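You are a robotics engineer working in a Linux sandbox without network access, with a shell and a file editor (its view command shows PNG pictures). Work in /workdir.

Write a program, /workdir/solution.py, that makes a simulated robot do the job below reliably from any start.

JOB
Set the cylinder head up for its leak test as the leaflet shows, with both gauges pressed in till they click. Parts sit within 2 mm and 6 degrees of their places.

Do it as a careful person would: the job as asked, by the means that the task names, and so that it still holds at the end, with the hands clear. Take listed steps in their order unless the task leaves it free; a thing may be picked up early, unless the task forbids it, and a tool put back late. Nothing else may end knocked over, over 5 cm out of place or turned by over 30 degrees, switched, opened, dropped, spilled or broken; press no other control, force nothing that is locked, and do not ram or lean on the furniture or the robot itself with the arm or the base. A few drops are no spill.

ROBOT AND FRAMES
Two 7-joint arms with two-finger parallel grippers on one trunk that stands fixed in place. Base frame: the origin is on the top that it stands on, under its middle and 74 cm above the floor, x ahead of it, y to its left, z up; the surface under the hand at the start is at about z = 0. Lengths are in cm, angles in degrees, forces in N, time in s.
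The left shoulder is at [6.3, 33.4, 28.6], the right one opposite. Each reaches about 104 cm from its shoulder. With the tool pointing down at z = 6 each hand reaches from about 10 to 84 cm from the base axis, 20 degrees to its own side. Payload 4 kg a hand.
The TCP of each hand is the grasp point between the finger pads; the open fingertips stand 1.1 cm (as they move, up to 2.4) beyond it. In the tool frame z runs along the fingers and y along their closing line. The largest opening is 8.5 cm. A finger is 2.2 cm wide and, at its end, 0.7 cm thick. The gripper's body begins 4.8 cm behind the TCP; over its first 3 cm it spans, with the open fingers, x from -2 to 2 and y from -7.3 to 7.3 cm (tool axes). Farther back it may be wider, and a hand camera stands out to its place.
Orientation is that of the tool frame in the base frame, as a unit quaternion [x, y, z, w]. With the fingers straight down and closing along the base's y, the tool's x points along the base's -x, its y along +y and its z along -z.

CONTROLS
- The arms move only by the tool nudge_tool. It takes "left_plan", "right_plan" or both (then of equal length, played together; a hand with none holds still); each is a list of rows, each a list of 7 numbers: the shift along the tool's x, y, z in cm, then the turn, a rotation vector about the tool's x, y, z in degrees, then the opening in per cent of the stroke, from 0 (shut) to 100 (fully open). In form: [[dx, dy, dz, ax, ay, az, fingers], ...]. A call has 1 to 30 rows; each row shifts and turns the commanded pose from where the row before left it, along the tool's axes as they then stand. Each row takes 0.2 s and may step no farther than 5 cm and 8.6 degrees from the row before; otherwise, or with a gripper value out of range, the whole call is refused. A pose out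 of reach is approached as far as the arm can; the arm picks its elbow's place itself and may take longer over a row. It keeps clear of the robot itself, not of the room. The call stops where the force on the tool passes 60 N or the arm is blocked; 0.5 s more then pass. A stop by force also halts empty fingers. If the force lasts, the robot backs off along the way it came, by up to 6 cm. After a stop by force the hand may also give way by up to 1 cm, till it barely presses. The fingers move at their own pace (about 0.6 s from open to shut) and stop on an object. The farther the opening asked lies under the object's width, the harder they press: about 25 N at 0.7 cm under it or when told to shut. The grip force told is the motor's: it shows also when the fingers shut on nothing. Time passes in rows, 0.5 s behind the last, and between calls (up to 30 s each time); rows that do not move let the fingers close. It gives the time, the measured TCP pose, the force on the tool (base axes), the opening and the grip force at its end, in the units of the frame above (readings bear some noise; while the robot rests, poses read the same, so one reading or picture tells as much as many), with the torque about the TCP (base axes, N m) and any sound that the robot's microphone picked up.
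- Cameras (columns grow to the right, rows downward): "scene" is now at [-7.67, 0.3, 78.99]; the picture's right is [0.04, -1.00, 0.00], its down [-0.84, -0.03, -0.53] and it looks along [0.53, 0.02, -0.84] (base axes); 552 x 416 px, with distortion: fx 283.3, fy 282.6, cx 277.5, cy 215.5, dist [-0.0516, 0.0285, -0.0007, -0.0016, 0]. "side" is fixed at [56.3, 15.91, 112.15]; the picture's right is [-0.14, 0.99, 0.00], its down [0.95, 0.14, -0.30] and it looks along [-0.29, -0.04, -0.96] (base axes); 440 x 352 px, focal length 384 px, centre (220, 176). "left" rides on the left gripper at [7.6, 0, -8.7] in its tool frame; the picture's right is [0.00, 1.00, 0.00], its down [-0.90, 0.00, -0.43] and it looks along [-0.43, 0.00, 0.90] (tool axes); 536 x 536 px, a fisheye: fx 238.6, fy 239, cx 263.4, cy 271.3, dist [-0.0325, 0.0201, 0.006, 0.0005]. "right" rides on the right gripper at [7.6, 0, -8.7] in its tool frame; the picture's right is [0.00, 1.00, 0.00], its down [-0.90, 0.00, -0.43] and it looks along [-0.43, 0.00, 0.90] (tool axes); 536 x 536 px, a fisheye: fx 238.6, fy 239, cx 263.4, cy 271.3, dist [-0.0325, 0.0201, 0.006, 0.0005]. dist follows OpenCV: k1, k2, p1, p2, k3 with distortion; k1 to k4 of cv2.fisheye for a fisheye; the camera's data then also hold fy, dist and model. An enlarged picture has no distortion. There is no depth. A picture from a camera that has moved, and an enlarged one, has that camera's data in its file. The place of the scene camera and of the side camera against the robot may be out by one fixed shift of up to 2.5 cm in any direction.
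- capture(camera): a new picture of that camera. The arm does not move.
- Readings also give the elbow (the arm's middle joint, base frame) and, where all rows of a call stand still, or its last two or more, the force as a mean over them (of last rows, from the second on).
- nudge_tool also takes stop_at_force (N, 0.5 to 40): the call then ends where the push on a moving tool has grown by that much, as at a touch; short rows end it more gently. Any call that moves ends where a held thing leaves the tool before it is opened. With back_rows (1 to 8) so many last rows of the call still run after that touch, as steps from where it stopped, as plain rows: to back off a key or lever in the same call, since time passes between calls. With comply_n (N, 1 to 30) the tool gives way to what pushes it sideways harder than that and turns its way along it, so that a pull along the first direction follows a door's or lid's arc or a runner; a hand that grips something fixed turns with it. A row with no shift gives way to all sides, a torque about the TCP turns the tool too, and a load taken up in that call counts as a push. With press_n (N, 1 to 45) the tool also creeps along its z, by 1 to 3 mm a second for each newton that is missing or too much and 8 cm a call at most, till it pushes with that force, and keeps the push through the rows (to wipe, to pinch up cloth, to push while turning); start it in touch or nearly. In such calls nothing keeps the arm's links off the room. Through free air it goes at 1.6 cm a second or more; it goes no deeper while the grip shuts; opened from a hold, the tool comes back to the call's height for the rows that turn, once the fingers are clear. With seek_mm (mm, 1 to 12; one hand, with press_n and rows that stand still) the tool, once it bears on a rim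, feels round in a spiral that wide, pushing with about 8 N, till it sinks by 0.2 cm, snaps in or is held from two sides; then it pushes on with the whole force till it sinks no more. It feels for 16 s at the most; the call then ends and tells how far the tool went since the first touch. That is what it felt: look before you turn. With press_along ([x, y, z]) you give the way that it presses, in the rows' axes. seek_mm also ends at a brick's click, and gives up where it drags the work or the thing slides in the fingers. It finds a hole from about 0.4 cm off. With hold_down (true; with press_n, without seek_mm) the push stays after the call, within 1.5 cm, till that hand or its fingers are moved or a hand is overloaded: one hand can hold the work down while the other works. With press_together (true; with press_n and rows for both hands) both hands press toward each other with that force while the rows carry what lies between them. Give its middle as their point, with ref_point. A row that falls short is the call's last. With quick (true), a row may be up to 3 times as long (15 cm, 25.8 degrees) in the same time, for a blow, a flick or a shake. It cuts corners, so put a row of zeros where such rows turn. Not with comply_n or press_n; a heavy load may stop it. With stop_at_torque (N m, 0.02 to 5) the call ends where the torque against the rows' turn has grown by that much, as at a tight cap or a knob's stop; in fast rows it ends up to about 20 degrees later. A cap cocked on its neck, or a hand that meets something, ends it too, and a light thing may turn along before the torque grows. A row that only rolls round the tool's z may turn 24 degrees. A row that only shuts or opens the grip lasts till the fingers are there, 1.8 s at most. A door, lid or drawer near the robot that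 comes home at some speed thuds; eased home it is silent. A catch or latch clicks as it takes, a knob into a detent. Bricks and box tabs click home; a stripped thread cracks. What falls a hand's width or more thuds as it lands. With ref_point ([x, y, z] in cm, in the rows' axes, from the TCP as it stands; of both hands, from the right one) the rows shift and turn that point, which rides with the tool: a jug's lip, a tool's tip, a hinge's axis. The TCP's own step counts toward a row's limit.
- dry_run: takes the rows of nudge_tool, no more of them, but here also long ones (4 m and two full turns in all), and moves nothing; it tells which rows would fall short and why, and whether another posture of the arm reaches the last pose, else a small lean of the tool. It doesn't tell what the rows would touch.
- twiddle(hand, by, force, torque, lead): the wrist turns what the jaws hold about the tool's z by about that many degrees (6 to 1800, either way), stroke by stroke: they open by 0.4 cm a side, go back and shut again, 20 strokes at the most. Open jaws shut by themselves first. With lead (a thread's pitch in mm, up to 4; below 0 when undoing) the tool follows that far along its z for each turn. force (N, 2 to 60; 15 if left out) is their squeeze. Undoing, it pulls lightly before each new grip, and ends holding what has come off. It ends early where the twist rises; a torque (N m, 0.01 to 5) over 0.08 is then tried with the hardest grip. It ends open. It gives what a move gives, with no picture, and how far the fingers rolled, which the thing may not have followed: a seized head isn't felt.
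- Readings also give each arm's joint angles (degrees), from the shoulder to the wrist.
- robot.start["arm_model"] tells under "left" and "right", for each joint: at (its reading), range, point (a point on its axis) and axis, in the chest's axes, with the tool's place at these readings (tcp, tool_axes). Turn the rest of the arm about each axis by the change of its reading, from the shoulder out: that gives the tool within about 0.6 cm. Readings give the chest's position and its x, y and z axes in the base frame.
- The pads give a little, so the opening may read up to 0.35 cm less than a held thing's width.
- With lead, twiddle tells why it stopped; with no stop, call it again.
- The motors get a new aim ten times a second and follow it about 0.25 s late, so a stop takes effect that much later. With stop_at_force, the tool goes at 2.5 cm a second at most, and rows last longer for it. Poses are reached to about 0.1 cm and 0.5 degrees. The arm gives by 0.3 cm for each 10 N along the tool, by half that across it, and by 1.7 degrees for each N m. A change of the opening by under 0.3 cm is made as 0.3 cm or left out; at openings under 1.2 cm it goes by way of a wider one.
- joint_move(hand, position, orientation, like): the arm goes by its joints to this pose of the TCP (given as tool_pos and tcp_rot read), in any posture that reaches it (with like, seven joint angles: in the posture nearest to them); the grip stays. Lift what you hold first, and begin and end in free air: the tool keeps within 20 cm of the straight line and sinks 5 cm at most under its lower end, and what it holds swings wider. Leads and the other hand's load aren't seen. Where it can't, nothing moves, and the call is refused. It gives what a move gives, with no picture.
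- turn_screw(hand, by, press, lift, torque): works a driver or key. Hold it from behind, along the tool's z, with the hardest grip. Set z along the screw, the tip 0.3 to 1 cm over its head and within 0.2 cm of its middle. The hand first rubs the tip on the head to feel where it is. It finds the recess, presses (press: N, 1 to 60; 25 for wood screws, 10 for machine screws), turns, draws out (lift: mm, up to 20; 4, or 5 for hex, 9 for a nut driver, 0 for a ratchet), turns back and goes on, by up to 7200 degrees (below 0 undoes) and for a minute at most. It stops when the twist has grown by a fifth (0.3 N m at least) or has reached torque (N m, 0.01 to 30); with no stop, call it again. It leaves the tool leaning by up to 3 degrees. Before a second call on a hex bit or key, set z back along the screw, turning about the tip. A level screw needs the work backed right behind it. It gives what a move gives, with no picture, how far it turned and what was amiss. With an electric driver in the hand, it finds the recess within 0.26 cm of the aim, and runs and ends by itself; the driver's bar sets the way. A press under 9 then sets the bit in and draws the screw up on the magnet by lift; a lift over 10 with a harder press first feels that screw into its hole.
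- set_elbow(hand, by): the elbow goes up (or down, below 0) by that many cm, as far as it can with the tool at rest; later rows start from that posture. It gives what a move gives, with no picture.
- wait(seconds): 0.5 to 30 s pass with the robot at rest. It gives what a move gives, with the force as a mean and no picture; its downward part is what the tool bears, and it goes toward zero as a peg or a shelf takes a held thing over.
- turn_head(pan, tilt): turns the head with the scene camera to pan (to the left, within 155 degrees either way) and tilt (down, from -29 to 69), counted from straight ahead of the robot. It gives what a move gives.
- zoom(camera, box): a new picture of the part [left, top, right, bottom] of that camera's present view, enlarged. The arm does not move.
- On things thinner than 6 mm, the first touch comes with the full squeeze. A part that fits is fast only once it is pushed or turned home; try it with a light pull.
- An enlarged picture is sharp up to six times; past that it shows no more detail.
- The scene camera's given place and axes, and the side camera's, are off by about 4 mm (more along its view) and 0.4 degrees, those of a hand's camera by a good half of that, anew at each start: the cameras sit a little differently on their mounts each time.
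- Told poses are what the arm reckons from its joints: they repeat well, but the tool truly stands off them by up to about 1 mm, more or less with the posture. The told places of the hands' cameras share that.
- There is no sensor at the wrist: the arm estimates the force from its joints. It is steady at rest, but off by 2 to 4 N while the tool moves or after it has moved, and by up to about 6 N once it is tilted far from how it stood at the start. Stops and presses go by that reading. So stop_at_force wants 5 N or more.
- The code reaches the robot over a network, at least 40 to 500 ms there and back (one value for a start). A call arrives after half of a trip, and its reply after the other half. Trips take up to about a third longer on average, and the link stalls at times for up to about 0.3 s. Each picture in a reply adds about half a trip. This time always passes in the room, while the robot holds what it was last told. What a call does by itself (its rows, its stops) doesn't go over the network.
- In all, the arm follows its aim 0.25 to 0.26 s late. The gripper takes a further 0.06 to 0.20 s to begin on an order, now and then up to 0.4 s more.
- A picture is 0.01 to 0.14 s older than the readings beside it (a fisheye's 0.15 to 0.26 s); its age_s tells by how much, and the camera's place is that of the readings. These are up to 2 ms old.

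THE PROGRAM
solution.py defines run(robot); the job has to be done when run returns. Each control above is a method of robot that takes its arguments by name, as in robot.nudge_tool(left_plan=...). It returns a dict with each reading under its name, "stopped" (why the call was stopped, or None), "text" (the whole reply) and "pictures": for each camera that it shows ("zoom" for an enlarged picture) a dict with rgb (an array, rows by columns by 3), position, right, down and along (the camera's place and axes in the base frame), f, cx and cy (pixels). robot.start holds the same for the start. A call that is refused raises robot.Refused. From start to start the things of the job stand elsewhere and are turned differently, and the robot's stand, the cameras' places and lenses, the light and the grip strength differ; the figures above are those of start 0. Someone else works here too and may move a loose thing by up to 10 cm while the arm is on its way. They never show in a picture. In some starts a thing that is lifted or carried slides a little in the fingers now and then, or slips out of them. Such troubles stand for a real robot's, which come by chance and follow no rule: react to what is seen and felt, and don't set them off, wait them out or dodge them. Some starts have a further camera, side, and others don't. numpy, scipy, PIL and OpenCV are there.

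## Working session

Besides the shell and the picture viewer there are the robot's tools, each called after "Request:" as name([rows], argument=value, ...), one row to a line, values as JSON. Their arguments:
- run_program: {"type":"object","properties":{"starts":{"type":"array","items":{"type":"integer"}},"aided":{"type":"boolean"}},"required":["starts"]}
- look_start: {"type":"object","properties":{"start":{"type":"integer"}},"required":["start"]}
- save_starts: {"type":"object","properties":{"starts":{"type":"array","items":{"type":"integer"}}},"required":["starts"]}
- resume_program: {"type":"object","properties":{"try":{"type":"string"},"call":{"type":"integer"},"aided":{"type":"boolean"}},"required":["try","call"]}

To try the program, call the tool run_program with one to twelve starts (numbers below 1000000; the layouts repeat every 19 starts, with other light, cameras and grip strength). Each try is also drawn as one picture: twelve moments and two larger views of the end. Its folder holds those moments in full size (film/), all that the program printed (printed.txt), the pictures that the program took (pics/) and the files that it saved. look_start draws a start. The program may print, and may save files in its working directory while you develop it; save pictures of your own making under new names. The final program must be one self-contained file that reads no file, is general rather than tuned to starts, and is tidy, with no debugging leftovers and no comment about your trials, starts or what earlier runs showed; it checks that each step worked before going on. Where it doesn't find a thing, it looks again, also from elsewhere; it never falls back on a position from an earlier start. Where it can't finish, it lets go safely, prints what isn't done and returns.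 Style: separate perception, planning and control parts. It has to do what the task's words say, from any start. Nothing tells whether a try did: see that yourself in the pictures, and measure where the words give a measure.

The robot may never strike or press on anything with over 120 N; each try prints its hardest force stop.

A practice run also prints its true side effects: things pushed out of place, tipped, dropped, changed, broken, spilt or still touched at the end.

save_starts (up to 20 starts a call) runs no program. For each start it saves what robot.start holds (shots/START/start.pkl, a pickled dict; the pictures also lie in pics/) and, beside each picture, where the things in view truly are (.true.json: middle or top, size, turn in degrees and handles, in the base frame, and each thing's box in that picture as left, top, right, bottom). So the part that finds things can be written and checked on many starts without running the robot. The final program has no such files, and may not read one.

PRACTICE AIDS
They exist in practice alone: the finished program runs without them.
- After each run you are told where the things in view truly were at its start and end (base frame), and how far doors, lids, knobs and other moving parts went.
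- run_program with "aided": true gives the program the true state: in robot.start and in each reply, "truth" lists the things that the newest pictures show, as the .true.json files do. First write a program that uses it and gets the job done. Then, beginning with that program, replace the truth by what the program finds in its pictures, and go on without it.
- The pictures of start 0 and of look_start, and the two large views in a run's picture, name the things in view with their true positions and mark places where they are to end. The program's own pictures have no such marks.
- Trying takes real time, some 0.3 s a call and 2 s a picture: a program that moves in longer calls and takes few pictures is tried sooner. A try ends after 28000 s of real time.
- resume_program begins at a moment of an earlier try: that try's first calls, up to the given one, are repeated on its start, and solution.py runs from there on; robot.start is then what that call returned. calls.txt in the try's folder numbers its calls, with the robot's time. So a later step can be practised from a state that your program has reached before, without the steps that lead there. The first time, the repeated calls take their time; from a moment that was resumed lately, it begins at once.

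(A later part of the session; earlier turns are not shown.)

```bash
cd /workdir; cat src/50_arms.py src/60_grips.py
```

```text
# =============================================================================
# Planning: arm postures and free paths
# =============================================================================

HANDS = ("left", "right")
FREE_AIR = 1.8                      # the least gap that a move by the joints keeps
MAST = cylinder(4.5, 0, 85, pose((0, 0, 0), turn(Y, -4)))
TABLE = Box((-200, -200, -50), (200, 200, 0))


def other(hand):
    return HANDS[hand == "left"]


@functools.lru_cache(None)
def hand_points(opening, step=0.4):
    """Points on the hand's surface, closer together on the fingers than on the body."""
    fingers = [solid.skin(step * (1 if i % 4 < 2 else 2)) for i, solid in enumerate(finger_solids(opening))]
    return np.vstack(fingers + [solid.skin(max(3 * step, 2.0)) for solid in HAND_BODY])


@functools.lru_cache(None)
def skin_of(shape, step=0.6):
    return np.vstack([solid.skin(step) for solid in shape.solids])


def euler_zyz(rotation):
    """Both sets of z-y-z angles of a stack of rotations."""
    first = np.stack([np.arctan2(rotation[..., 1, 2], rotation[..., 0, 2]),
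                      np.arccos(np.clip(rotation[..., 2, 2], -1, 1)),
                      np.arctan2(rotation[..., 2, 1], -rotation[..., 2, 0])], -1)
    return first, first * (1, -1, 1) + (np.pi, 0, np.pi)


class Arm:
    """One arm's kinematics, and its links as balls along the lines between its joints."""

    SWIVELS = np.radians(np.arange(-105, 106, 15))
    LINKS = ((1, 3, 5.8), (3, 5, 5.0), (5, 6, 4.4))     # from joint, to joint, radius

    def __init__(self, start, hand):
        model, chest = start["arm_model"][hand], pose(start["chest position"], np.transpose(start["chest axes"]))
        points = carry(chest, np.vstack([model["point"], model["tcp"]]))
        axes = unit(np.vstack([model["axis"], model["tool_axes"]])) @ chest[:3, :3].T
        for i, reading in enumerate(model["at"]):
            back = turn(axes[i], -reading)
            points[i + 1:] = (points[i + 1:] - points[i]) @ back.T + points[i]
            axes[i + 1:] = axes[i + 1:] @ back.T
        self.points, self.axes, self.tool_axes = points, axes[:7], axes[7:].T
        self.low, self.high = np.transpose(model["range"])
        self.shoulder = np.array([*points[0, :2], points[1, 2]])
        self.lengths = np.diff(points[[1, 3, 5, 7], 2])
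        self.column = cylinder(4.9, 0, self.shoulder[2] + 4, pose(self.shoulder * (1, 1, 0)))

    def chain(self, postures):
        """The joints' places and the tool's pose for each of a stack of postures."""
        postures = np.atleast_2d(postures)
        rotation, places = np.eye(3), [np.tile(self.points[0], (len(postures), 1))]
        for i in range(7):
            rotation = rotation @ turn(self.axes[i], postures[:, i])
            places.append(places[-1] + rotation @ (self.points[i + 1] - self.points[i]))
        return np.stack(places, 1), pose(places[-1], rotation @ self.tool_axes)

    def reaches(self, tools):
        span = norm(tools[..., :3, 3] - self.lengths[2] * tools[..., :3, 2] - self.shoulder)
        return (span > 26.0) & (span < 71.5)

    def postures(self, tools):
        """The postures (K x N x 7) that pass through N nearby tool poses inside the joints' ranges."""
        if not self.reaches(tools).all():
            return np.zeros((0, len(tools), 7))
        upper, fore, last = self.lengths
        to_wrist = tools[:, :3, 3] - last * tools[:, :3, 2] - self.shoulder
        span, way = norm(to_wrist)[:, None], unit(to_wrist)
        bend = np.arccos((span ** 2 - upper ** 2 - fore ** 2) / (2 * upper * fore))
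        along = (upper ** 2 - fore ** 2 + span ** 2) / (2 * span)
        up, swivel = unit(Z - way[:, 2:] * way), self.SWIVELS[:, None, None]
        out = np.cos(swivel) * up + np.sin(swivel) * np.cross(way, up)
        elbow = along * way + np.sqrt(upper ** 2 - along ** 2) * out
        upper_axes = frame(elbow, to_wrist - elbow)
        wrist = np.swapaxes(upper_axes @ turn(Y, np.degrees(bend[:, 0])), -1, -2) @ tools[:, :3, :3] @ self.tool_axes.T
        bend = np.broadcast_to(bend, elbow.shape[:2] + (1,))
        angles = np.vstack([np.concatenate([a, bend, b], -1) for a in euler_zyz(upper_axes) for b in euler_zyz(wrist)])
        angles = (np.degrees(angles) * np.sign(self.axes.sum(1)) + 180) % 360 - 180
        inside = (self.room(angles) > (9, 6, 9, 1, 9, 5, 9)).all((1, 2))
        return angles[inside & (np.abs(np.diff(angles, axis=1)) < 50).all((1, 2))]

    def room(self, postures):
        return np.minimum(postures - self.low, self.high - postures)

    def exact(self, posture, tool):
        """The posture near a rough one that puts the tool just at a pose."""
        for _ in range(6):
            tools = self.chain(np.vstack([posture, posture + 0.01 * np.eye(7)]))[1]
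            error = np.hstack([tools[:, :3, 3] - tool[:3, 3], 0.3 * rotvec(tools[:, :3, :3] @ tool[:3, :3].T)])
            slope = (error[1:] - error[0]).T / 0.01
            posture = posture - slope.T @ np.linalg.solve(slope @ slope.T + 1e-4 * np.eye(6), error[0])
        return posture

    def link_gaps(self, postures, solids):
        """The gap between the links and the nearest solid in each posture."""
        joints, share = self.chain(postures)[0], np.linspace(0, 1, 9)[:, None, None]
        gaps = [clearance(joints[:, a] + share * (joints[:, b] - joints[:, a]), solids, 14).min(0) - radius
                for a, b, radius in self.LINKS]
        own = clearance(joints[:, 5:7], [self.column], 14).min(1) - 5.2
        return np.min(gaps + [own, (clearance(joints[:, [3, 5]], solids, 14) - (7, 5.6)).min(1)], 0)

    def solids(self, posture, opening):
        joints, tools = self.chain(posture)
        links = [cylinder(radius + 1.0, -5, norm(joints[0, b] - joints[0, a]) + 5,
                          pose(joints[0, a], frame(joints[0, b] - joints[0, a]))) for a, b, radius in self.LINKS]
        return links + [self.column] + [solid.grown(1.5).at(tools[0]) for solid in HAND_BODY + finger_solids(opening)]


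class Space:
    """Where one arm may go, with the points of its hand and of what that holds."""

    def __init__(self, arm, posture, solids, points):
        self.arm, self.posture, self.solids, self.points = arm, np.array(posture), solids, points

    def gaps(self, tools, points=None, enough=4.0):
        points = self.points if points is None else points
        return clearance(carry(tools, points), self.solids + [self.arm.column], enough).min(-1)

    def best_postures(self, tools, since=None):
        """The clear postures through these tool poses, the handiest first, with their costs."""
        postures = self.arm.postures(np.array(tools))
        if not len(postures):
            return postures, np.zeros(0)
        flat = postures.reshape(-1, 7)
        gaps = self.arm.link_gaps(flat, self.solids).reshape(len(postures), -1).min(1)
        elbows = self.arm.chain(postures[:, 0])[0][:, 3, 2]
        travel = np.abs(postures[:, 0] - (self.posture if since is None else since))
        cramp = np.maximum(np.array([30, 20, 30, 8, 30, 20, 30]) - self.arm.room(postures).min(1), 0).sum(1)
        twist = np.maximum(np.abs(postures[:, 0, [0, 2, 4]]) - 70, 0).sum(1)
        costs = (0.015 * twist + 0.004 * travel.max(1) + 0.001 * travel.sum(1) + 0.03 * cramp + 0.2 * np.maximum(5 - gaps, 0)
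                 + 0.03 * np.maximum(62 - elbows, 0) + 0.003 * np.abs(np.diff(postures, axis=1)).sum((1, 2)))
        order = [i for i in np.argsort(costs) if gaps[i] > 1.0]
        return postures[order], costs[order]

    def margins(self, postures):
        tools = self.arm.chain(postures)[1]
        return np.minimum(self.gaps(tools), self.arm.link_gaps(postures, self.solids) + 1.0)

    def is_free(self, start, end, least):
        """Whether the straight way by the joints keeps clear, the more so the farther from its ends."""
        share = spread(0, 1, 2.5 / max(np.abs(end - start).max(), 2.5))[:, None]
        postures = start + share * (end - start)
        wanted = np.minimum(least + 0.03 * np.abs(end - start).max() * np.minimum(share, 1 - share)[:, 0], 3.0)
        return all((self.margins(postures[i::4]) > wanted[i::4]).all() for i in (2, 0, 1, 3) if len(postures) > i)

    def path(self, goal):
        """Postures that lead to a goal by straight, free ways; None where none is found."""
        least = min(FREE_AIR, 0.8 * self.margins(np.array([self.posture, goal])).min())
        if least < 0.2:
            return None
        if self.is_free(self.posture, goal, least):
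            return self.straightened([self.posture, goal])
        random, trees = np.random.default_rng(0), [[[self.posture]], [[goal]]]
        for attempt in range(300):
            via = self.posture + random.uniform(-0.1, 1.1) * (goal - self.posture)
            via = np.clip(via + random.normal(size=7) * (12 + attempt / 5), self.arm.low + 10, self.arm.high - 10)
            if self.margins(via[None])[0] < 3:
                continue
            ways = []
            for tree in trees:
                nearest = sorted(tree, key=lambda way: len(way) * 30 + np.abs(way[-1] - via).max())[:3]
                way = next((way + [via] for way in nearest if self.is_free(way[-1], via, least)), None)
                if way:
                    tree.append(way)
                    ways.append(way)
            if len(ways) == 2:
                return self.straightened(ways[0] + ways[1][-2::-1])
        return None

    def straightened(self, way):
        """The way's later postures, with more between where the tool would swing wide or dip."""
        result = []
        for start, end in zip(way, way[1:]):
            share = np.linspace(0, 1, 13)[:, None]
            places = self.arm.chain(start + share * (end - start))[1][:, :3, 3]
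            wide = norm(places - places[0] - share * (places[-1] - places[0])).max() > 15
            if wide or places[:, 2].min() < places[[0, -1], 2].min() - 3.5:
                result += self.straightened([start, (start + end) / 2, end])
            else:
                result.append(end)
        return result


def look_poses(space, mount, target, way, distance, roll=None):
    """Tool poses and postures from which the camera sees a target along about that way, the best first."""
    found = []
    for lean, further in ((0, 0), (10, 0), (0, 6), (20, 3), (30, 8)):
        for about in np.arange(0, 360, 60 if lean else 360):
            along = frame(way) @ turn(Z, about) @ turn(X, lean) @ Z
            rolls = np.arange(0, 360, 30.0)
            rotations = frame(along, -X) @ turn(Z, rolls)
            tools = pose(target - (distance + further) * along - rotations @ mount[:3, 3], rotations)
            for tool, turned, free in zip(tools, rolls, space.gaps(tools) > 3):
                off = 0 if roll is None else abs((turned - roll + 180) % 360 - 180)
                postures, costs = space.best_postures([tool]) if free and off < 50 else ([], [])
                if len(costs):
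                    found.append((costs[0] + 0.02 * off, tool, postures[0, 0]))
        if len(found) > 1:
            break
    return [entry[1:] for entry in sorted(found, key=lambda entry: entry[0])]



# =============================================================================
# Planning: where each part belongs, and how to take it and put it down
# =============================================================================

@dataclass(eq=False)
class Place:
    """Where a part belongs; heights count up from where it is home."""
    shape: object
    base: object            # the shape that it sits on
    home: np.ndarray        # its pose in that shape's frame
    clear: float            # the height at which it is clear of the base
    entry: float            # the height at which it meets its hole
    short: float            # the height from which it may be let go
    push: float             # the force that it is pushed home with


PLACES = ([Place(shape, HEAD, pose((x, y, 1.6)), 9.0, GUIDE - 1.6, 4.2, 0) for shape in SEATS for x, y in SEATS[shape]]
          + [Place(DOWEL, HEAD, pose((x, y, DECK - 1.0)), 1.0, 1.0, 0.3, 16) for x, y in DOWEL_HOLES]
          + [Place(PLATE, HEAD, pose(DECK * Z), 1.6, 1.6, 0.0, 16)]
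          + [Place(GAUGE, PLATE, pose((x, y, BOSS_TOP - 1.4)), 1.4, 1.4, 0.0, 30) for x, y in BOSSES])

HOVER = 3.0                 # how far over a place the straight moves begin


@dataclass(eq=False)
class Grip:
    """A way to hold a shape: the tool's pose in the shape's frame, and the width between the pads."""
    tool: np.ndarray
    width: float
    cost: float = 0.0
    firm: bool = True       # fit to put the part in its place; the others only serve to set it aside


def grips(shape, low, high, width, heights, pitches, bites, cost=0.0, firm=True):
    """Grips across the part of a shape between two heights, leaning by each pitch from its axis."""
    line_ = np.linspace(low * Z, high * Z, 27)
    others = [solid for solid in shape.solids if solid.high[1] > width / 2 + 0.1]
    for height, pitch, bite, side in grid(heights, pitches, bites, (0, -0.5, 0.5)):
        tool = pose(height * Z, turn(Y, 180 + pitch)) @ pose((side, 0, bite - fingertip(width)))
        x, _, z = carry(inverse(tool), line_).T
        inside = np.minimum(PAD_HALF - np.abs(x), fingertip(width) - z)
        touch = np.mean(inside > 0.1) * (high - low)
        way_in = tool @ pose(-np.outer((0, 0.5, 1, 2, 3), Z))
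        free = min(clearance(carry(way_in, hand_points(width + 0.6)), others).min(),
                   clearance(carry(tool, hand_points(width)), others).min())
        if free > 0.25 and inside.max() > 0.22 and touch > min(0.8, 0.9 * (high - low)):
            blind = max(0, 35 - abs(pitch - 45)) if shape in SEATS and firm else 0
            yield Grip(tool, width, cost + 0.008 * abs(pitch) + 0.04 * blind + 0.2 * abs(side)
                       + max(0, 0.8 - inside.max()), firm)


def pinches(shape):
    """Grips on the edge of a valve's head, across its thickness."""
    for way, side, spin in grid((1, -1), (0, -0.6, 0.6, -1.0, 1.0, -1.35, 1.35), (0, 7.5)):
        place = (shape.radius - 0.5 + fingertip(0.4), side, 8.6)
        yield Grip(pose(rotation=turn(Z, spin)) @ pose(place, frame(-X, way * Y)), 0.4, 1.5 + 0.6 * side ** 2, False)


@functools.lru_cache(None)
def grips_of(shape):
    steep = (0, -15, 15, -30, 30, -45, 45, -60, 60, -75, 75)
    if shape is PLATE:
        return list(grips(shape, 1.5, 4.5, 2.0, [3.4], (0, -15, 15, -30, 30), [1.2]))
    if shape is GAUGE:
        return list(grips(shape, 2.6, 4.4, 4.16, [3.6], steep, (0.5, 0.9)))
    if shape is DOWEL:
        return list(grips(shape, 0.13, 2.47, 1.16, (1.7, 2.1), steep + (-85, 85), (0.1, 0.22, 0.35)))
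    flat = [sign * pitch for pitch in (45, 60, 75, 90, 105, 120, 135) for sign in (1, -1)]
    return [*grips(shape, 8.5, 8.8, 2 * shape.radius, [8.65], steep, (0.5, 0.9)),
            *grips(shape, 0.5, 7.3, 0.53, (6.6, 5.5, 4.2, 2.8), flat, [0.4], firm=False), *pinches(shape)]


def spins(shape):
    """The turns that leave a shape as it is."""
    turns = pose(rotation=turn(Z, (0, 180) if shape is PLATE else np.arange(0, 360, 15)))
    return np.vstack([turns, turns @ pose(shape.length * Z, turn(X, 180))]) if shape is DOWEL else turns


def levelled(shape, where):
    """The same pose of a turned shape, with its y level."""
    return where if shape is PLATE else pose(where[:3, 3], frame(where[:3, 2], Z + 0.001 * X))


def release_width(grip):
    return grip.width + (1.0 if grip.firm else 1.6)


@dataclass
class Put:
    """The part's pose when home, the height over that at which it is let go, and where the way in begins."""
    home: np.ndarray
    short: float
    hover: np.ndarray
    posture: np.ndarray
    cost: float


def plan_puts(space, shape, grip, homes, clear, most_short, lean=93):
    """Ways to put a held part down at one of some poses with the tool leaning by no more than that, the best first."""
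    homes = (homes[:, None] @ spins(shape)).reshape(-1, 4, 4)
    tools = homes @ grip.tool
    keep = (angle(tools[:, :3, 2], -Z) < lean) & (np.abs(tools[:, 2, 1]) < 0.4) & space.arm.reaches(tools)
    homes, tools, points = homes[keep], tools[keep], hand_points(release_width(grip), 0.8)
    shorts = np.full(len(tools), np.inf)
    for short in spread(0, most_short, 0.3):
        unsolved = np.flatnonzero(np.isinf(shorts))
        if len(unsolved):
            shorts[unsolved[space.gaps(shifted(tools[unsolved], short * Z), points, 1.0) > 0.25]] = short
    found = []
    for home, tool, short in zip(homes, tools, shorts):
        way = [shifted(tool, (clear + HOVER) * Z), shifted(tool, min(short, most_short) * Z)]
        postures, costs = space.best_postures(way) if np.isfinite(short) else ([], [])
        if len(costs) and space.gaps(way[0], points) > 1.5:
            room = space.gaps(way[1], hand_points(0, 0.8)[-200:], 3.0)
            found.append(Put(home, short, way[0], postures[0, 0],
                             costs[0] + 0.5 * short / (most_short + 0.1) + 0.2 * (3 - room)))
    return sorted(found, key=lambda put: put.cost)[:5]


def plan_insertions(space, place, home, grip):
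    return plan_puts(space, place.shape, grip, home[None], place.clear, place.short) if grip.firm else []


def plan_set_downs(space, part, grip, around):
    """Ways to lay a part on a free spot of the bench near a place; the plate goes back to where it was."""
    shape = part.shape
    if shape is PLATE:
        return plan_puts(space, shape, grip, part.pose[None], 1.0, 0.6)
    spots = grid(spread(-21, 21, 3), spread(-21, 21, 3), [0]) + around * (1, 1, 0)
    spots = spots[(norm(spots - around) < 21) & (spots[:, 0] > 20)]
    room = clearance(spots + Z, [solid for solid in space.solids if solid is not TABLE] + [space.arm.column], 11)
    cramp = np.maximum(36 - norm((spots - space.arm.shoulder)[:, :2]), 0)
    order = np.argsort(0.1 * norm(spots - part.middle) + cramp - room)
    resting = pose(rotation=turn(Z, np.arange(0, 360, 45))) @ lying_pose(shape) if shape in SEATS else pose()[None]
    for spot_ in spots[order[room[order] > shape.length / 2 + 2]][:12:3]:
        puts = plan_puts(space, shape, grip, pose(spot_) @ resting, 1.5, 0.9, 62 if shape in SEATS else 93)
        if puts:
            return puts
    return []


@dataclass
class Pick:
    """How to take a part: the tool's pose at it, the opening on the way in and the way out."""
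    part: Thing
    grip: Grip
    tool: np.ndarray
    opening: float
    standoff: np.ndarray
    lift: np.ndarray
    posture: np.ndarray
    cost: float


def distance_between(a, b):
    return clearance(carry(a.pose, skin_of(a.shape, 0.3)), b.solids(), 20).min()


def burdens(part, loose, things):
    """The loose parts that lie on this one."""
    def lies_on(thing):
        skin = carry(thing.pose, skin_of(thing.shape, 0.3))
        gaps = clearance(skin, part.solids())
        return gaps.min() < 0.3 and clearance(skin[gaps.argmin()] + 0.5 * Z, part.solids()) > gaps.min() + 0.3

    return [thing for thing in loose if thing is not part and hole_of(thing, things) is None and lies_on(thing)]


def holds(space, part, grips_, failed):
    """The grips on a part for which the hand has room, as (cost, grip, tool, opening), the best first."""
    found = []
    for grip in grips_:
        tools = levelled(part.shape, part.pose) @ spins(part.shape) @ grip.tool
        tools = tools[(tools[:, 2, 2] < -0.35) & (np.abs(tools[:, 2, 1]) < 0.6) & space.arm.reaches(tools)]
        shut = space.gaps(tools, hand_points(grip.width), 1.0)
        tools, shut = tools[shut > 0.08], shut[shut > 0.08]
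        for play in (0.8, 0.3):
            points = hand_points(grip.width + 2 * play)
            gaps = np.min([shut] + [space.gaps(tools @ pose(-back * Z), points, 1.0) for back in (0, 1.5, 3.5)], 0)
            costs = (grip.cost + 1.5 * (0.8 - np.minimum(gaps, 0.8)) + 0.3 / (gaps + 0.2) + (0.8 - play)
                     + 0.5 * (1 + tools[:, 2, 2]) + np.abs(tools[:, 2, 1])
                     + sum(2 * np.exp(-norm((tools - tool)[:, :3].reshape(-1, 12)) ** 2) for tool in failed))
            found += [(cost, grip, tool, grip.width + 2 * play) for cost, tool in zip(costs[gaps > 0.08], tools[gaps > 0.08])]
            tools, shut = tools[gaps < 0.6], shut[gaps < 0.6]
    return sorted(found, key=lambda entry: entry[0])


def way_in(space, tool, opening):
    """The nearest pose in free air from which the hand can go straight on to a part."""
    tools = tool @ pose(np.outer(np.arange(0, 14.1, 1.0), -Z))
    gaps = space.gaps(tools, hand_points(opening, 0.8), 2.0)
    free = 6 + np.flatnonzero(gaps[6:] > 1.6)
    return tools[free[0]] if len(free) and gaps[3:free[0]].min() > 0.1 else None


def way_out(space, part, tool, width, overhangs):
    """The shortest straight lift that takes a held part into free air past the solids that may overhang it."""
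    skin = carry(inverse(tool) @ part.pose, skin_of(part.shape))
    upright = part.axis[2] > 0.99
    for way in [Z] if upright else unit([Z, Z - tool[:3, 2], *(Z + 0.7 * turn(Z, np.arange(0, 360, 45)) @ X)]):
        lengths = np.arange(0, 16.1, 1.0)
        tools = shifted(tool, np.outer(lengths, way))
        fingers = space.gaps(tools, hand_points(width, 0.8), 3.0)
        rub = clearance(carry(tools, skin), overhangs, 1.0).min(1)
        free = np.flatnonzero((np.minimum(fingers, space.gaps(tools, skin, 3.0)) > 2.4) & (lengths > 3))
        if len(free) and fingers[:free[0]].min() > 0.05 and rub[:free[0]].min() > min(rub[0], 0.1) - 0.15:
            return lengths[free[0]] * way
    return None


def plan_picks(space, part, grips_, overhangs, puts, failed, enough=6):
    """Ways to take a part, the best first; `puts` gives the ways to put it down from a grip."""
    found, put_cost = [], functools.lru_cache(None)(lambda grip: min([put.cost for put in puts(grip)] + [np.inf]))
    for cost, grip, tool, opening in holds(space, part, grips_, failed):
        if len(found) >= enough and cost > found[0].cost - 1.0 or len(found) >= 3 * enough:
            break
        standoff = way_in(space, tool, opening) if len(space.best_postures([tool])[1]) else None
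        if standoff is None:
            continue
        lift = way_out(space, part, tool, grip.width, overhangs) if np.isfinite(put_cost(grip)) else None
        postures, costs = ([], []) if lift is None else space.best_postures([standoff, tool, shifted(tool, lift)])
        if len(costs):
            found.append(Pick(part, grip, tool, opening, standoff, lift, postures[0, 0], cost + costs[0] + put_cost(grip)))
            found.sort(key=lambda pick: pick.cost)
    return found
```

```bash
cd /workdir; cat src/70_robot.py src/80_scout.py
```

```text
# =============================================================================
# Control: the robot's hands and cameras
# =============================================================================

class Trouble(Exception):
    """A step did not work; the job looks again, first around the place given, and goes on from what it finds."""

    def __init__(self, what, where=None):
        super().__init__(what)
        self.where = where


class Body:
    """The robot's controls in terms of poses, with its newest readings."""

    def __init__(self, robot):
        self.robot, self.readings, self.clicks = robot, dict(robot.start), 0
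        self.arms = {hand: Arm(robot.start, hand) for hand in HANDS}
        pictures = robot.start["pictures"]
        self.lenses = {hand: pictures.get(hand) or robot.capture(camera=hand)["pictures"][hand] for hand in HANDS}
        self.told_mount = {hand: inverse(self.tool(hand)) @ camera_pose(self.lenses[hand]) for hand in HANDS}
        self.mount = dict(self.told_mount)
        self.asked = {hand: min(self.opening(hand), STROKE) for hand in HANDS}

    def call(self, control, **arguments):
        try:
            reply = getattr(self.robot, control)(**arguments)
        except self.robot.Refused as refusal:
            raise Trouble(f"{control} was refused: {refusal}") from refusal
        self.readings.update(reply)
        self.clicks += any(sound in str(reply.get("heard")) for sound in ("snap", "click"))
        return reply

    def tool(self, hand):
        return pose(self.readings[hand + "_tool_pos"], Rotation.from_quat(self.readings[hand + "_tcp_rot"]).as_matrix())

    def posture(self, hand):
        return np.array(self.readings[hand + "_joint angles"])

    def opening(self, hand):
        return self.readings[hand + "_opening"]

    def force(self, hand):
        return np.array(self.readings[hand + "_ft_force"])

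    def solids(self, hand):
        return [solid.at(self.tool(hand)) for solid in finger_solids(self.opening(hand)) + HAND_BODY]

    def rows(self, hand, legs):
        """The rows that take the tool in straight lines through poses, each with its own step."""
        rows, last = [], self.tool(hand)
        for end, step in legs:
            start, (length, turned) = last, gap(last, end)
            count = int(max(length / step, turned / min(8.0, 4 * step))) + 1
            for i in range(count):
                now = between(start, end, (i + 1) / count)
                move, last = inverse(last) @ now, now
                rows.append([*move[:3, 3].tolist(), *rotvec(move[:3, :3]).tolist(), 100 * self.asked[hand] / STROKE])
        return rows

    def slide(self, hand, *legs, force):
        """Goes through (pose, step) in straight lines, till the push has grown by a force; tells whether it came to the end."""
        rows = self.rows(hand, legs)
        for first in range(0, len(rows), 30):
            if self.call("nudge_tool", **{hand + "_plan": rows[first:first + 30]}, stop_at_force=force)["stopped"]:
                break
        length, turned = gap(self.tool(hand), legs[-1][0])
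        return length < 0.3 and turned < 2.5

    def set_opening(self, hand, width):
        self.asked[hand] = float(np.clip(width, 0, STROKE))
        self.call("nudge_tool", **{hand + "_plan": [[0, 0, 0, 0, 0, 0, 100 * self.asked[hand] / STROKE]]})

    def swing(self, hand, space, tool, posture):
        """Goes to a pose by the joints along a free path; tells whether it got there."""
        arm = self.arms[hand]
        way = space.path(arm.exact(posture, tool))
        for posture in way or ():
            goal = tool if posture is way[-1] else arm.chain(posture)[1][0]
            try:
                reply = self.call("joint_move", hand=hand, position=goal[:3, 3].tolist(), like=posture.tolist(),
                                  orientation=Rotation.from_matrix(goal[:3, :3]).as_quat().tolist())
            except Trouble:
                return False
            if reply["stopped"]:
                raise Trouble(f"the {hand} arm was stopped: {reply['stopped']}", self.tool(hand)[:3, 3])
        return way is not None

    def rest(self, hand):
        """Waits till the arm has stopped swaying."""
        for _ in range(5):
            before = self.tool(hand)
            self.call("wait", seconds=0.5)
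            length, turned = gap(before, self.tool(hand))
            if length < 0.025 and turned < 0.08:
                break

    def view(self, hand, points, tiles=1, margin=0.0):
        """An enlarged picture of some points from that hand's camera, with the arm at rest."""
        points = (points[:, None] + margin * np.vstack([np.eye(3), -np.eye(3)])).reshape(-1, 3)
        boxes = zoom_boxes(self.lenses[hand], self.tool(hand) @ self.mount[hand], points, tiles)
        picture = stitch([self.call("zoom", camera=hand, box=box)["pictures"]["zoom"] for box in boxes])
        own = [solid.grown(0.06) for solid in self.solids(hand)[:9] + self.solids(other(hand))]
        return View(picture, camera_pose(picture) @ inverse(self.told_mount[hand]) @ self.mount[hand],
                    own + [arm.column for arm in self.arms.values()])


# =============================================================================
# Control: looking over the bench
# =============================================================================

KINDS = [{INTAKE: 4, EXHAUST: 4}, {PLATE: 1}, {GAUGE: 2}, {DOWEL: 2}]       # shapes that look alike, and how many
BOARDS = {"left": VALVE_BOARD, "right": GAUGE_BOARD}
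OUTWARD = {"left": np.array([1, 1, 1]), "right": np.array([1, -1, 1])}     # mirrors what is given for the left
SURVEY_WAYS = [(0, 0, -1), (0.4, 0.1, -1), (0, 0.45, -1), (-0.4, 0, -1), (0, -0.45, -1)]
TOUCH = 8                       # the force at which a move stops that should touch nothing


def circle(middle, radius):
    return middle + radius * turn(Z, np.arange(0, 360, 30)) @ X


def hand_for(shape):
    return "left" if shape in SEATS else "right"


class Scout:
    """Looks at the bench with the hands' cameras and keeps what is known of it."""

    def __init__(self, body):
        self.body, self.things, self.placed = body, [], {}
        self.wall = Box((60, -200, -50), (150, 200, 200))
        self.unseen = {"all": Box((20, -60, 0), (75, 70, 28))}       # kept clear till it has been looked at
        self.calibrated, self.parked = set(), {}

    def one(self, shape):
        return next(thing for thing in [*self.placed.values(), *self.things] if thing.shape is shape)

    def others(self, *parts):
        return [thing for thing in self.things if thing not in parts]

    def loose(self, *shapes):
        shapes = shapes or [shape for kind in KINDS for shape in kind]
        return [thing for thing in self.things if thing.shape in shapes and thing not in self.placed.values()]

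    def missing(self, kind):
        return {shape: count - sum(thing.shape is shape for thing in self.things) for shape, count in kind.items()}

    def home(self, place):
        return self.one(place.base).pose @ place.home

    def space(self, hand, without=(), load=np.zeros((0, 3))):
        body, far = self.body, other(hand)
        solids = ([TABLE, MAST, self.wall, *self.unseen.values()] + solids_of(self.others(*without))
                  + body.arms[far].solids(body.posture(far), STROKE))
        points = np.vstack([hand_points(round(body.opening(hand), 1), 0.8), load])
        return Space(body.arms[hand], body.posture(hand), solids, points)

    def aim(self, hand, target, way, distance, roll=None):
        """Points a hand's camera at a target; tells whether it could."""
        self.parked.pop(hand, None)
        poses = look_poses(self.space(hand), self.body.mount[hand], np.asarray(target, float), unit(way), distance, roll)
        arrived = any(self.body.swing(hand, self.space(hand), tool, posture) for tool, posture in poses[:4])
        if arrived:
            self.body.rest(hand)
        return arrived

    def park(self, hand, watching=False):
        """Takes an idle hand out of the way: high over its side, or to where it sees the head from the side."""
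        if self.parked.get(hand) is watching:
            return
        if watching and self.body.opening(hand) < 8:
            self.body.set_opening(hand, STROKE)
        if watching and self.aim(hand, self.one(HEAD).middle + 3 * Z, OUTWARD[hand] * (-0.3, -0.8, -0.5), 36):
            self.parked[hand] = True
        elif self.aim(hand, OUTWARD[hand] * (35, 52, 0), -Z, 52, 0):
            self.parked[hand] = False

    def look(self, hand, target, ways, distance, radius, tiles=1, rolls=None):
        """Views of a place along each of these ways that the hand can manage."""
        return [self.body.view(hand, circle(np.asarray(target, float), radius), tiles)
                for way, roll in zip(ways, rolls or [None] * len(ways)) if self.aim(hand, target, way, distance, roll)]

    def find_fixtures(self):
        """Finds the head, the boards and the leaflet from high above."""
        body, views = self.body, []
        for hand in HANDS:
            body.slide(hand, (shifted(body.tool(hand), max(0.1, 38 - body.tool(hand)[2, 3]) * Z), 2), force=15)
        regions = {HEAD: ((12, -20), (50, 30)), VALVE_BOARD: ((10, 10), (50, 60)), GAUGE_BOARD: ((10, -55), (50, 0)),
                   LEAFLET: ((40, -20), (78, 40))}
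        rounds = ([("right", (33, -28, 0)), ("left", (33, 30, 0)), ("left", (35, 5, 0))],
                  [("right", (28, -15, 0)), ("left", (28, 42, 0)), ("left", (42, 15, 0))])
        for targets in rounds:
            for hand, target in targets:
                if abs(target[1]) < 20:
                    self.park(other(hand))
                views += self.look(hand, target, [-Z], 48, 36, 2, [0])
            found = []
            for shape, (low, high) in regions.items():
                found.append(find_fixture(views, shape, low, high, found[:1]))
            if min(thing.score for thing in found) > 0.5:
                break
        if found[0].score < 0.4:
            raise Trouble("the cylinder head was not found")
        self.things = found
        x, y, _ = found[0].middle
        self.wall = Box((x + 39, -200, -50), (150, 200, 200))
        self.unseen = {"left": Box((8, y + 14, 0), (60, y + 55, 9.5)), "right": Box((8, y - 55, 0), (60, y - 14, 7))}

    def calibrate(self, hand):
        """Finds how a hand's camera sits on its mount, and with it the head's exact pose."""
        self.park(other(hand))
        head = self.one(HEAD)
        views = self.look(hand, head.middle, [-Z, (0.35, 0, -1), -Z, (-0.2, 0, -1)], 23, 14, 1, [-60, 0, 60, 0])
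        if len(views) < 3:
            raise Trouble(f"the {hand} camera cannot get a look at the head")
        fix, seen = calibrate(views, head)
        if seen.score < 0.4:
            raise Trouble("the head does not show clearly", head.middle)
        self.body.mount[hand] = self.body.mount[hand] @ fix
        head.pose = seen.pose
        self.calibrated.add(hand)

    def follow(self, views, fixture):
        """Finds a large thing anew, in case it has been moved; what has been put on the head goes with it."""
        rest = [thing for thing in self.others(fixture) if thing.shape in (HEAD, *HOLES)]
        if fixture.shape is HEAD and support(views, HEAD, fixture.pose, within=0.2) > 0.4:
            return
        seen = find_fixture(views, fixture.shape, fixture.middle - 11, fixture.middle + 11, rest)
        if seen.score > 0.5:
            found = min(seen.pose @ pose(rotation=turn(Z, [0, 180])), key=lambda where: gap(where, fixture.pose)[1])
            move = found @ inverse(fixture.pose)
            for thing in [fixture, *(self.placed.values() if fixture.shape is HEAD else ())]:
                thing.pose = move @ thing.pose

    def survey(self, hand, middle, reach):
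        """Looks at a place from five sides, and finds anew what stands there."""
        self.make_room(hand, middle)
        views = self.look(hand, middle, SURVEY_WAYS, 14 + 0.9 * reach, reach, 2 if reach > 14 else 1)
        if len(views) < 3:
            return False
        for fixture in map(self.one, (HEAD, *HOLES)):
            if norm((fixture.middle - middle)[:2]) < max(reach - 12, 4):
                self.follow(views, fixture)
        for part in self.loose():
            if norm((part.middle - middle)[:2]) < reach - 2:
                seen = refit(views, (part.shape,), part.pose, self.others(part))
                part.pose = settled(seen, self.things).pose
                if seen.score < SURE - 0.1:
                    self.things.remove(part)
        for kind in KINDS:
            due = hand_for(list(kind)[0]) == hand or hand_for(list(kind)[0]) not in self.unseen
            if due and max(self.missing(kind).values()) > 0:
                self.things += find_parts(views, self.missing(kind), middle, reach, self.things)
        return True

    def make_room(self, hand, target):
        """Parks the other hand as near to the head as the work at a target allows."""
        own_side = ((target - self.one(HEAD).middle) * OUTWARD[hand])[1] > -13
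        self.park(other(hand), bool(own_side))

    def survey_side(self, hand):
        if self.survey(hand, self.one(BOARDS[hand]).middle * (1, 1, 0), 24):
            self.unseen.pop(hand, None)

    def hiding_places(self, side):
        """The places around a side's board that its survey shows least well."""
        middle = self.one(BOARDS[side]).middle * (1, 1, 0)
        return [middle + OUTWARD[side] * offset for offset in ((-12, -8, 0), (-12, 10, 0), (11, 12, 0), (11, -10, 0))]

    def first_look(self, side):
        """Finds the parts that stand on one side of the head."""
        self.survey_side(side)
        for middle in self.hiding_places(side):
            if any(count > 0 for kind in KINDS for shape, count in self.missing(kind).items() if hand_for(shape) == side):
                self.survey(side, middle, 15)

    def look_around(self, hand, where):
        """Looks again where something went wrong."""
        head, board = self.one(HEAD), self.one(BOARDS[hand])
        if where[2] > DECK - 2 and head.solids()[0].distance(where * (1, 1, 0) + Z) < 4:
            self.survey(hand, head.middle, 16)
        elif norm((where - board.middle)[:2]) < 16:
            self.survey_side(hand)
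        else:
            self.survey(hand, where * (1, 1, 0), 16)

    def search(self, shape):
        """Looks all over the bench, with each hand in turn, till a loose part of that shape is found."""
        side, head = hand_for(shape), self.one(HEAD).middle
        places = ([(self.one(BOARDS[side]).middle * (1, 1, 0), 24), (head, 16)]
                  + [(middle, 15) for middle in self.hiding_places(side)]
                  + [(head * (1, 1, 0) + OUTWARD[side] * offset, 16) for offset in
                     ((-14, 0, 0), (14, 0, 0), (0, 15, 0), (0, -15, 0), (0, 50, 0), (26, 32, 0))]
                  + [(self.one(BOARDS[other(side)]).middle * (1, 1, 0), 24)])
        for hand in (side, other(side)):
            for middle, reach in places:
                if not self.loose(shape):
                    self.survey(hand, middle, reach)
        return self.loose(shape)

    def both_views(self, hand, base, points, screens):
        """Views of a place from the working hand and from the watching one, both set right by the base under it."""
        self.body.rest(hand)
        cameras = [hand] + [other(hand)] * bool(self.parked.get(other(hand)))
        screens = screens + screens_of(part for part in self.placed.values() if part is not base)
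        found = [register(self.body.view(camera, points, margin=1.0 + 2 * (camera != hand)), base, screens)
                 for camera in cameras]
        if max(score for _, score in found) < 0.4:
            raise Trouble(f"the {base.shape.name} is not where it was", self.one(HEAD).middle)
        return [view for view, score in found if score > 0.4 or view is found[0][0]]

    def inspect(self, hand, place, way):
        """The part at a place as a look from above shows it; None where there is none."""
        home, head = self.home(place), self.one(HEAD)
        top = carry(home, place.shape.middle) * (1, 1, 0) + (DECK + 2 * (place.base is PLATE)) * Z
        radius = 14 if place.shape is PLATE else 5
        self.make_room(hand, head.middle)
        if not self.aim(hand, top, way, 15 + radius):
            raise Trouble(f"the {hand} camera cannot get a look at the head")
        views = self.both_views(hand, self.one(place.base), circle(top, radius), [])
        below = [block(6.5, 12.5, 0, SEAT - 0.05, head.pose) if place.shape in SEATS else head.solids()[0].grown(-0.05)]
        below += screens_of([self.one(PLATE)]) * (place.base is PLATE) if PLACES[-3] in self.placed else []
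        seen = in_place(views, place.shape, home, place.entry + 0.2, below)
        return seen if seen.score > 0.5 and norm((seen.pose - home)[:2, 3]) < 0.4 else None
```

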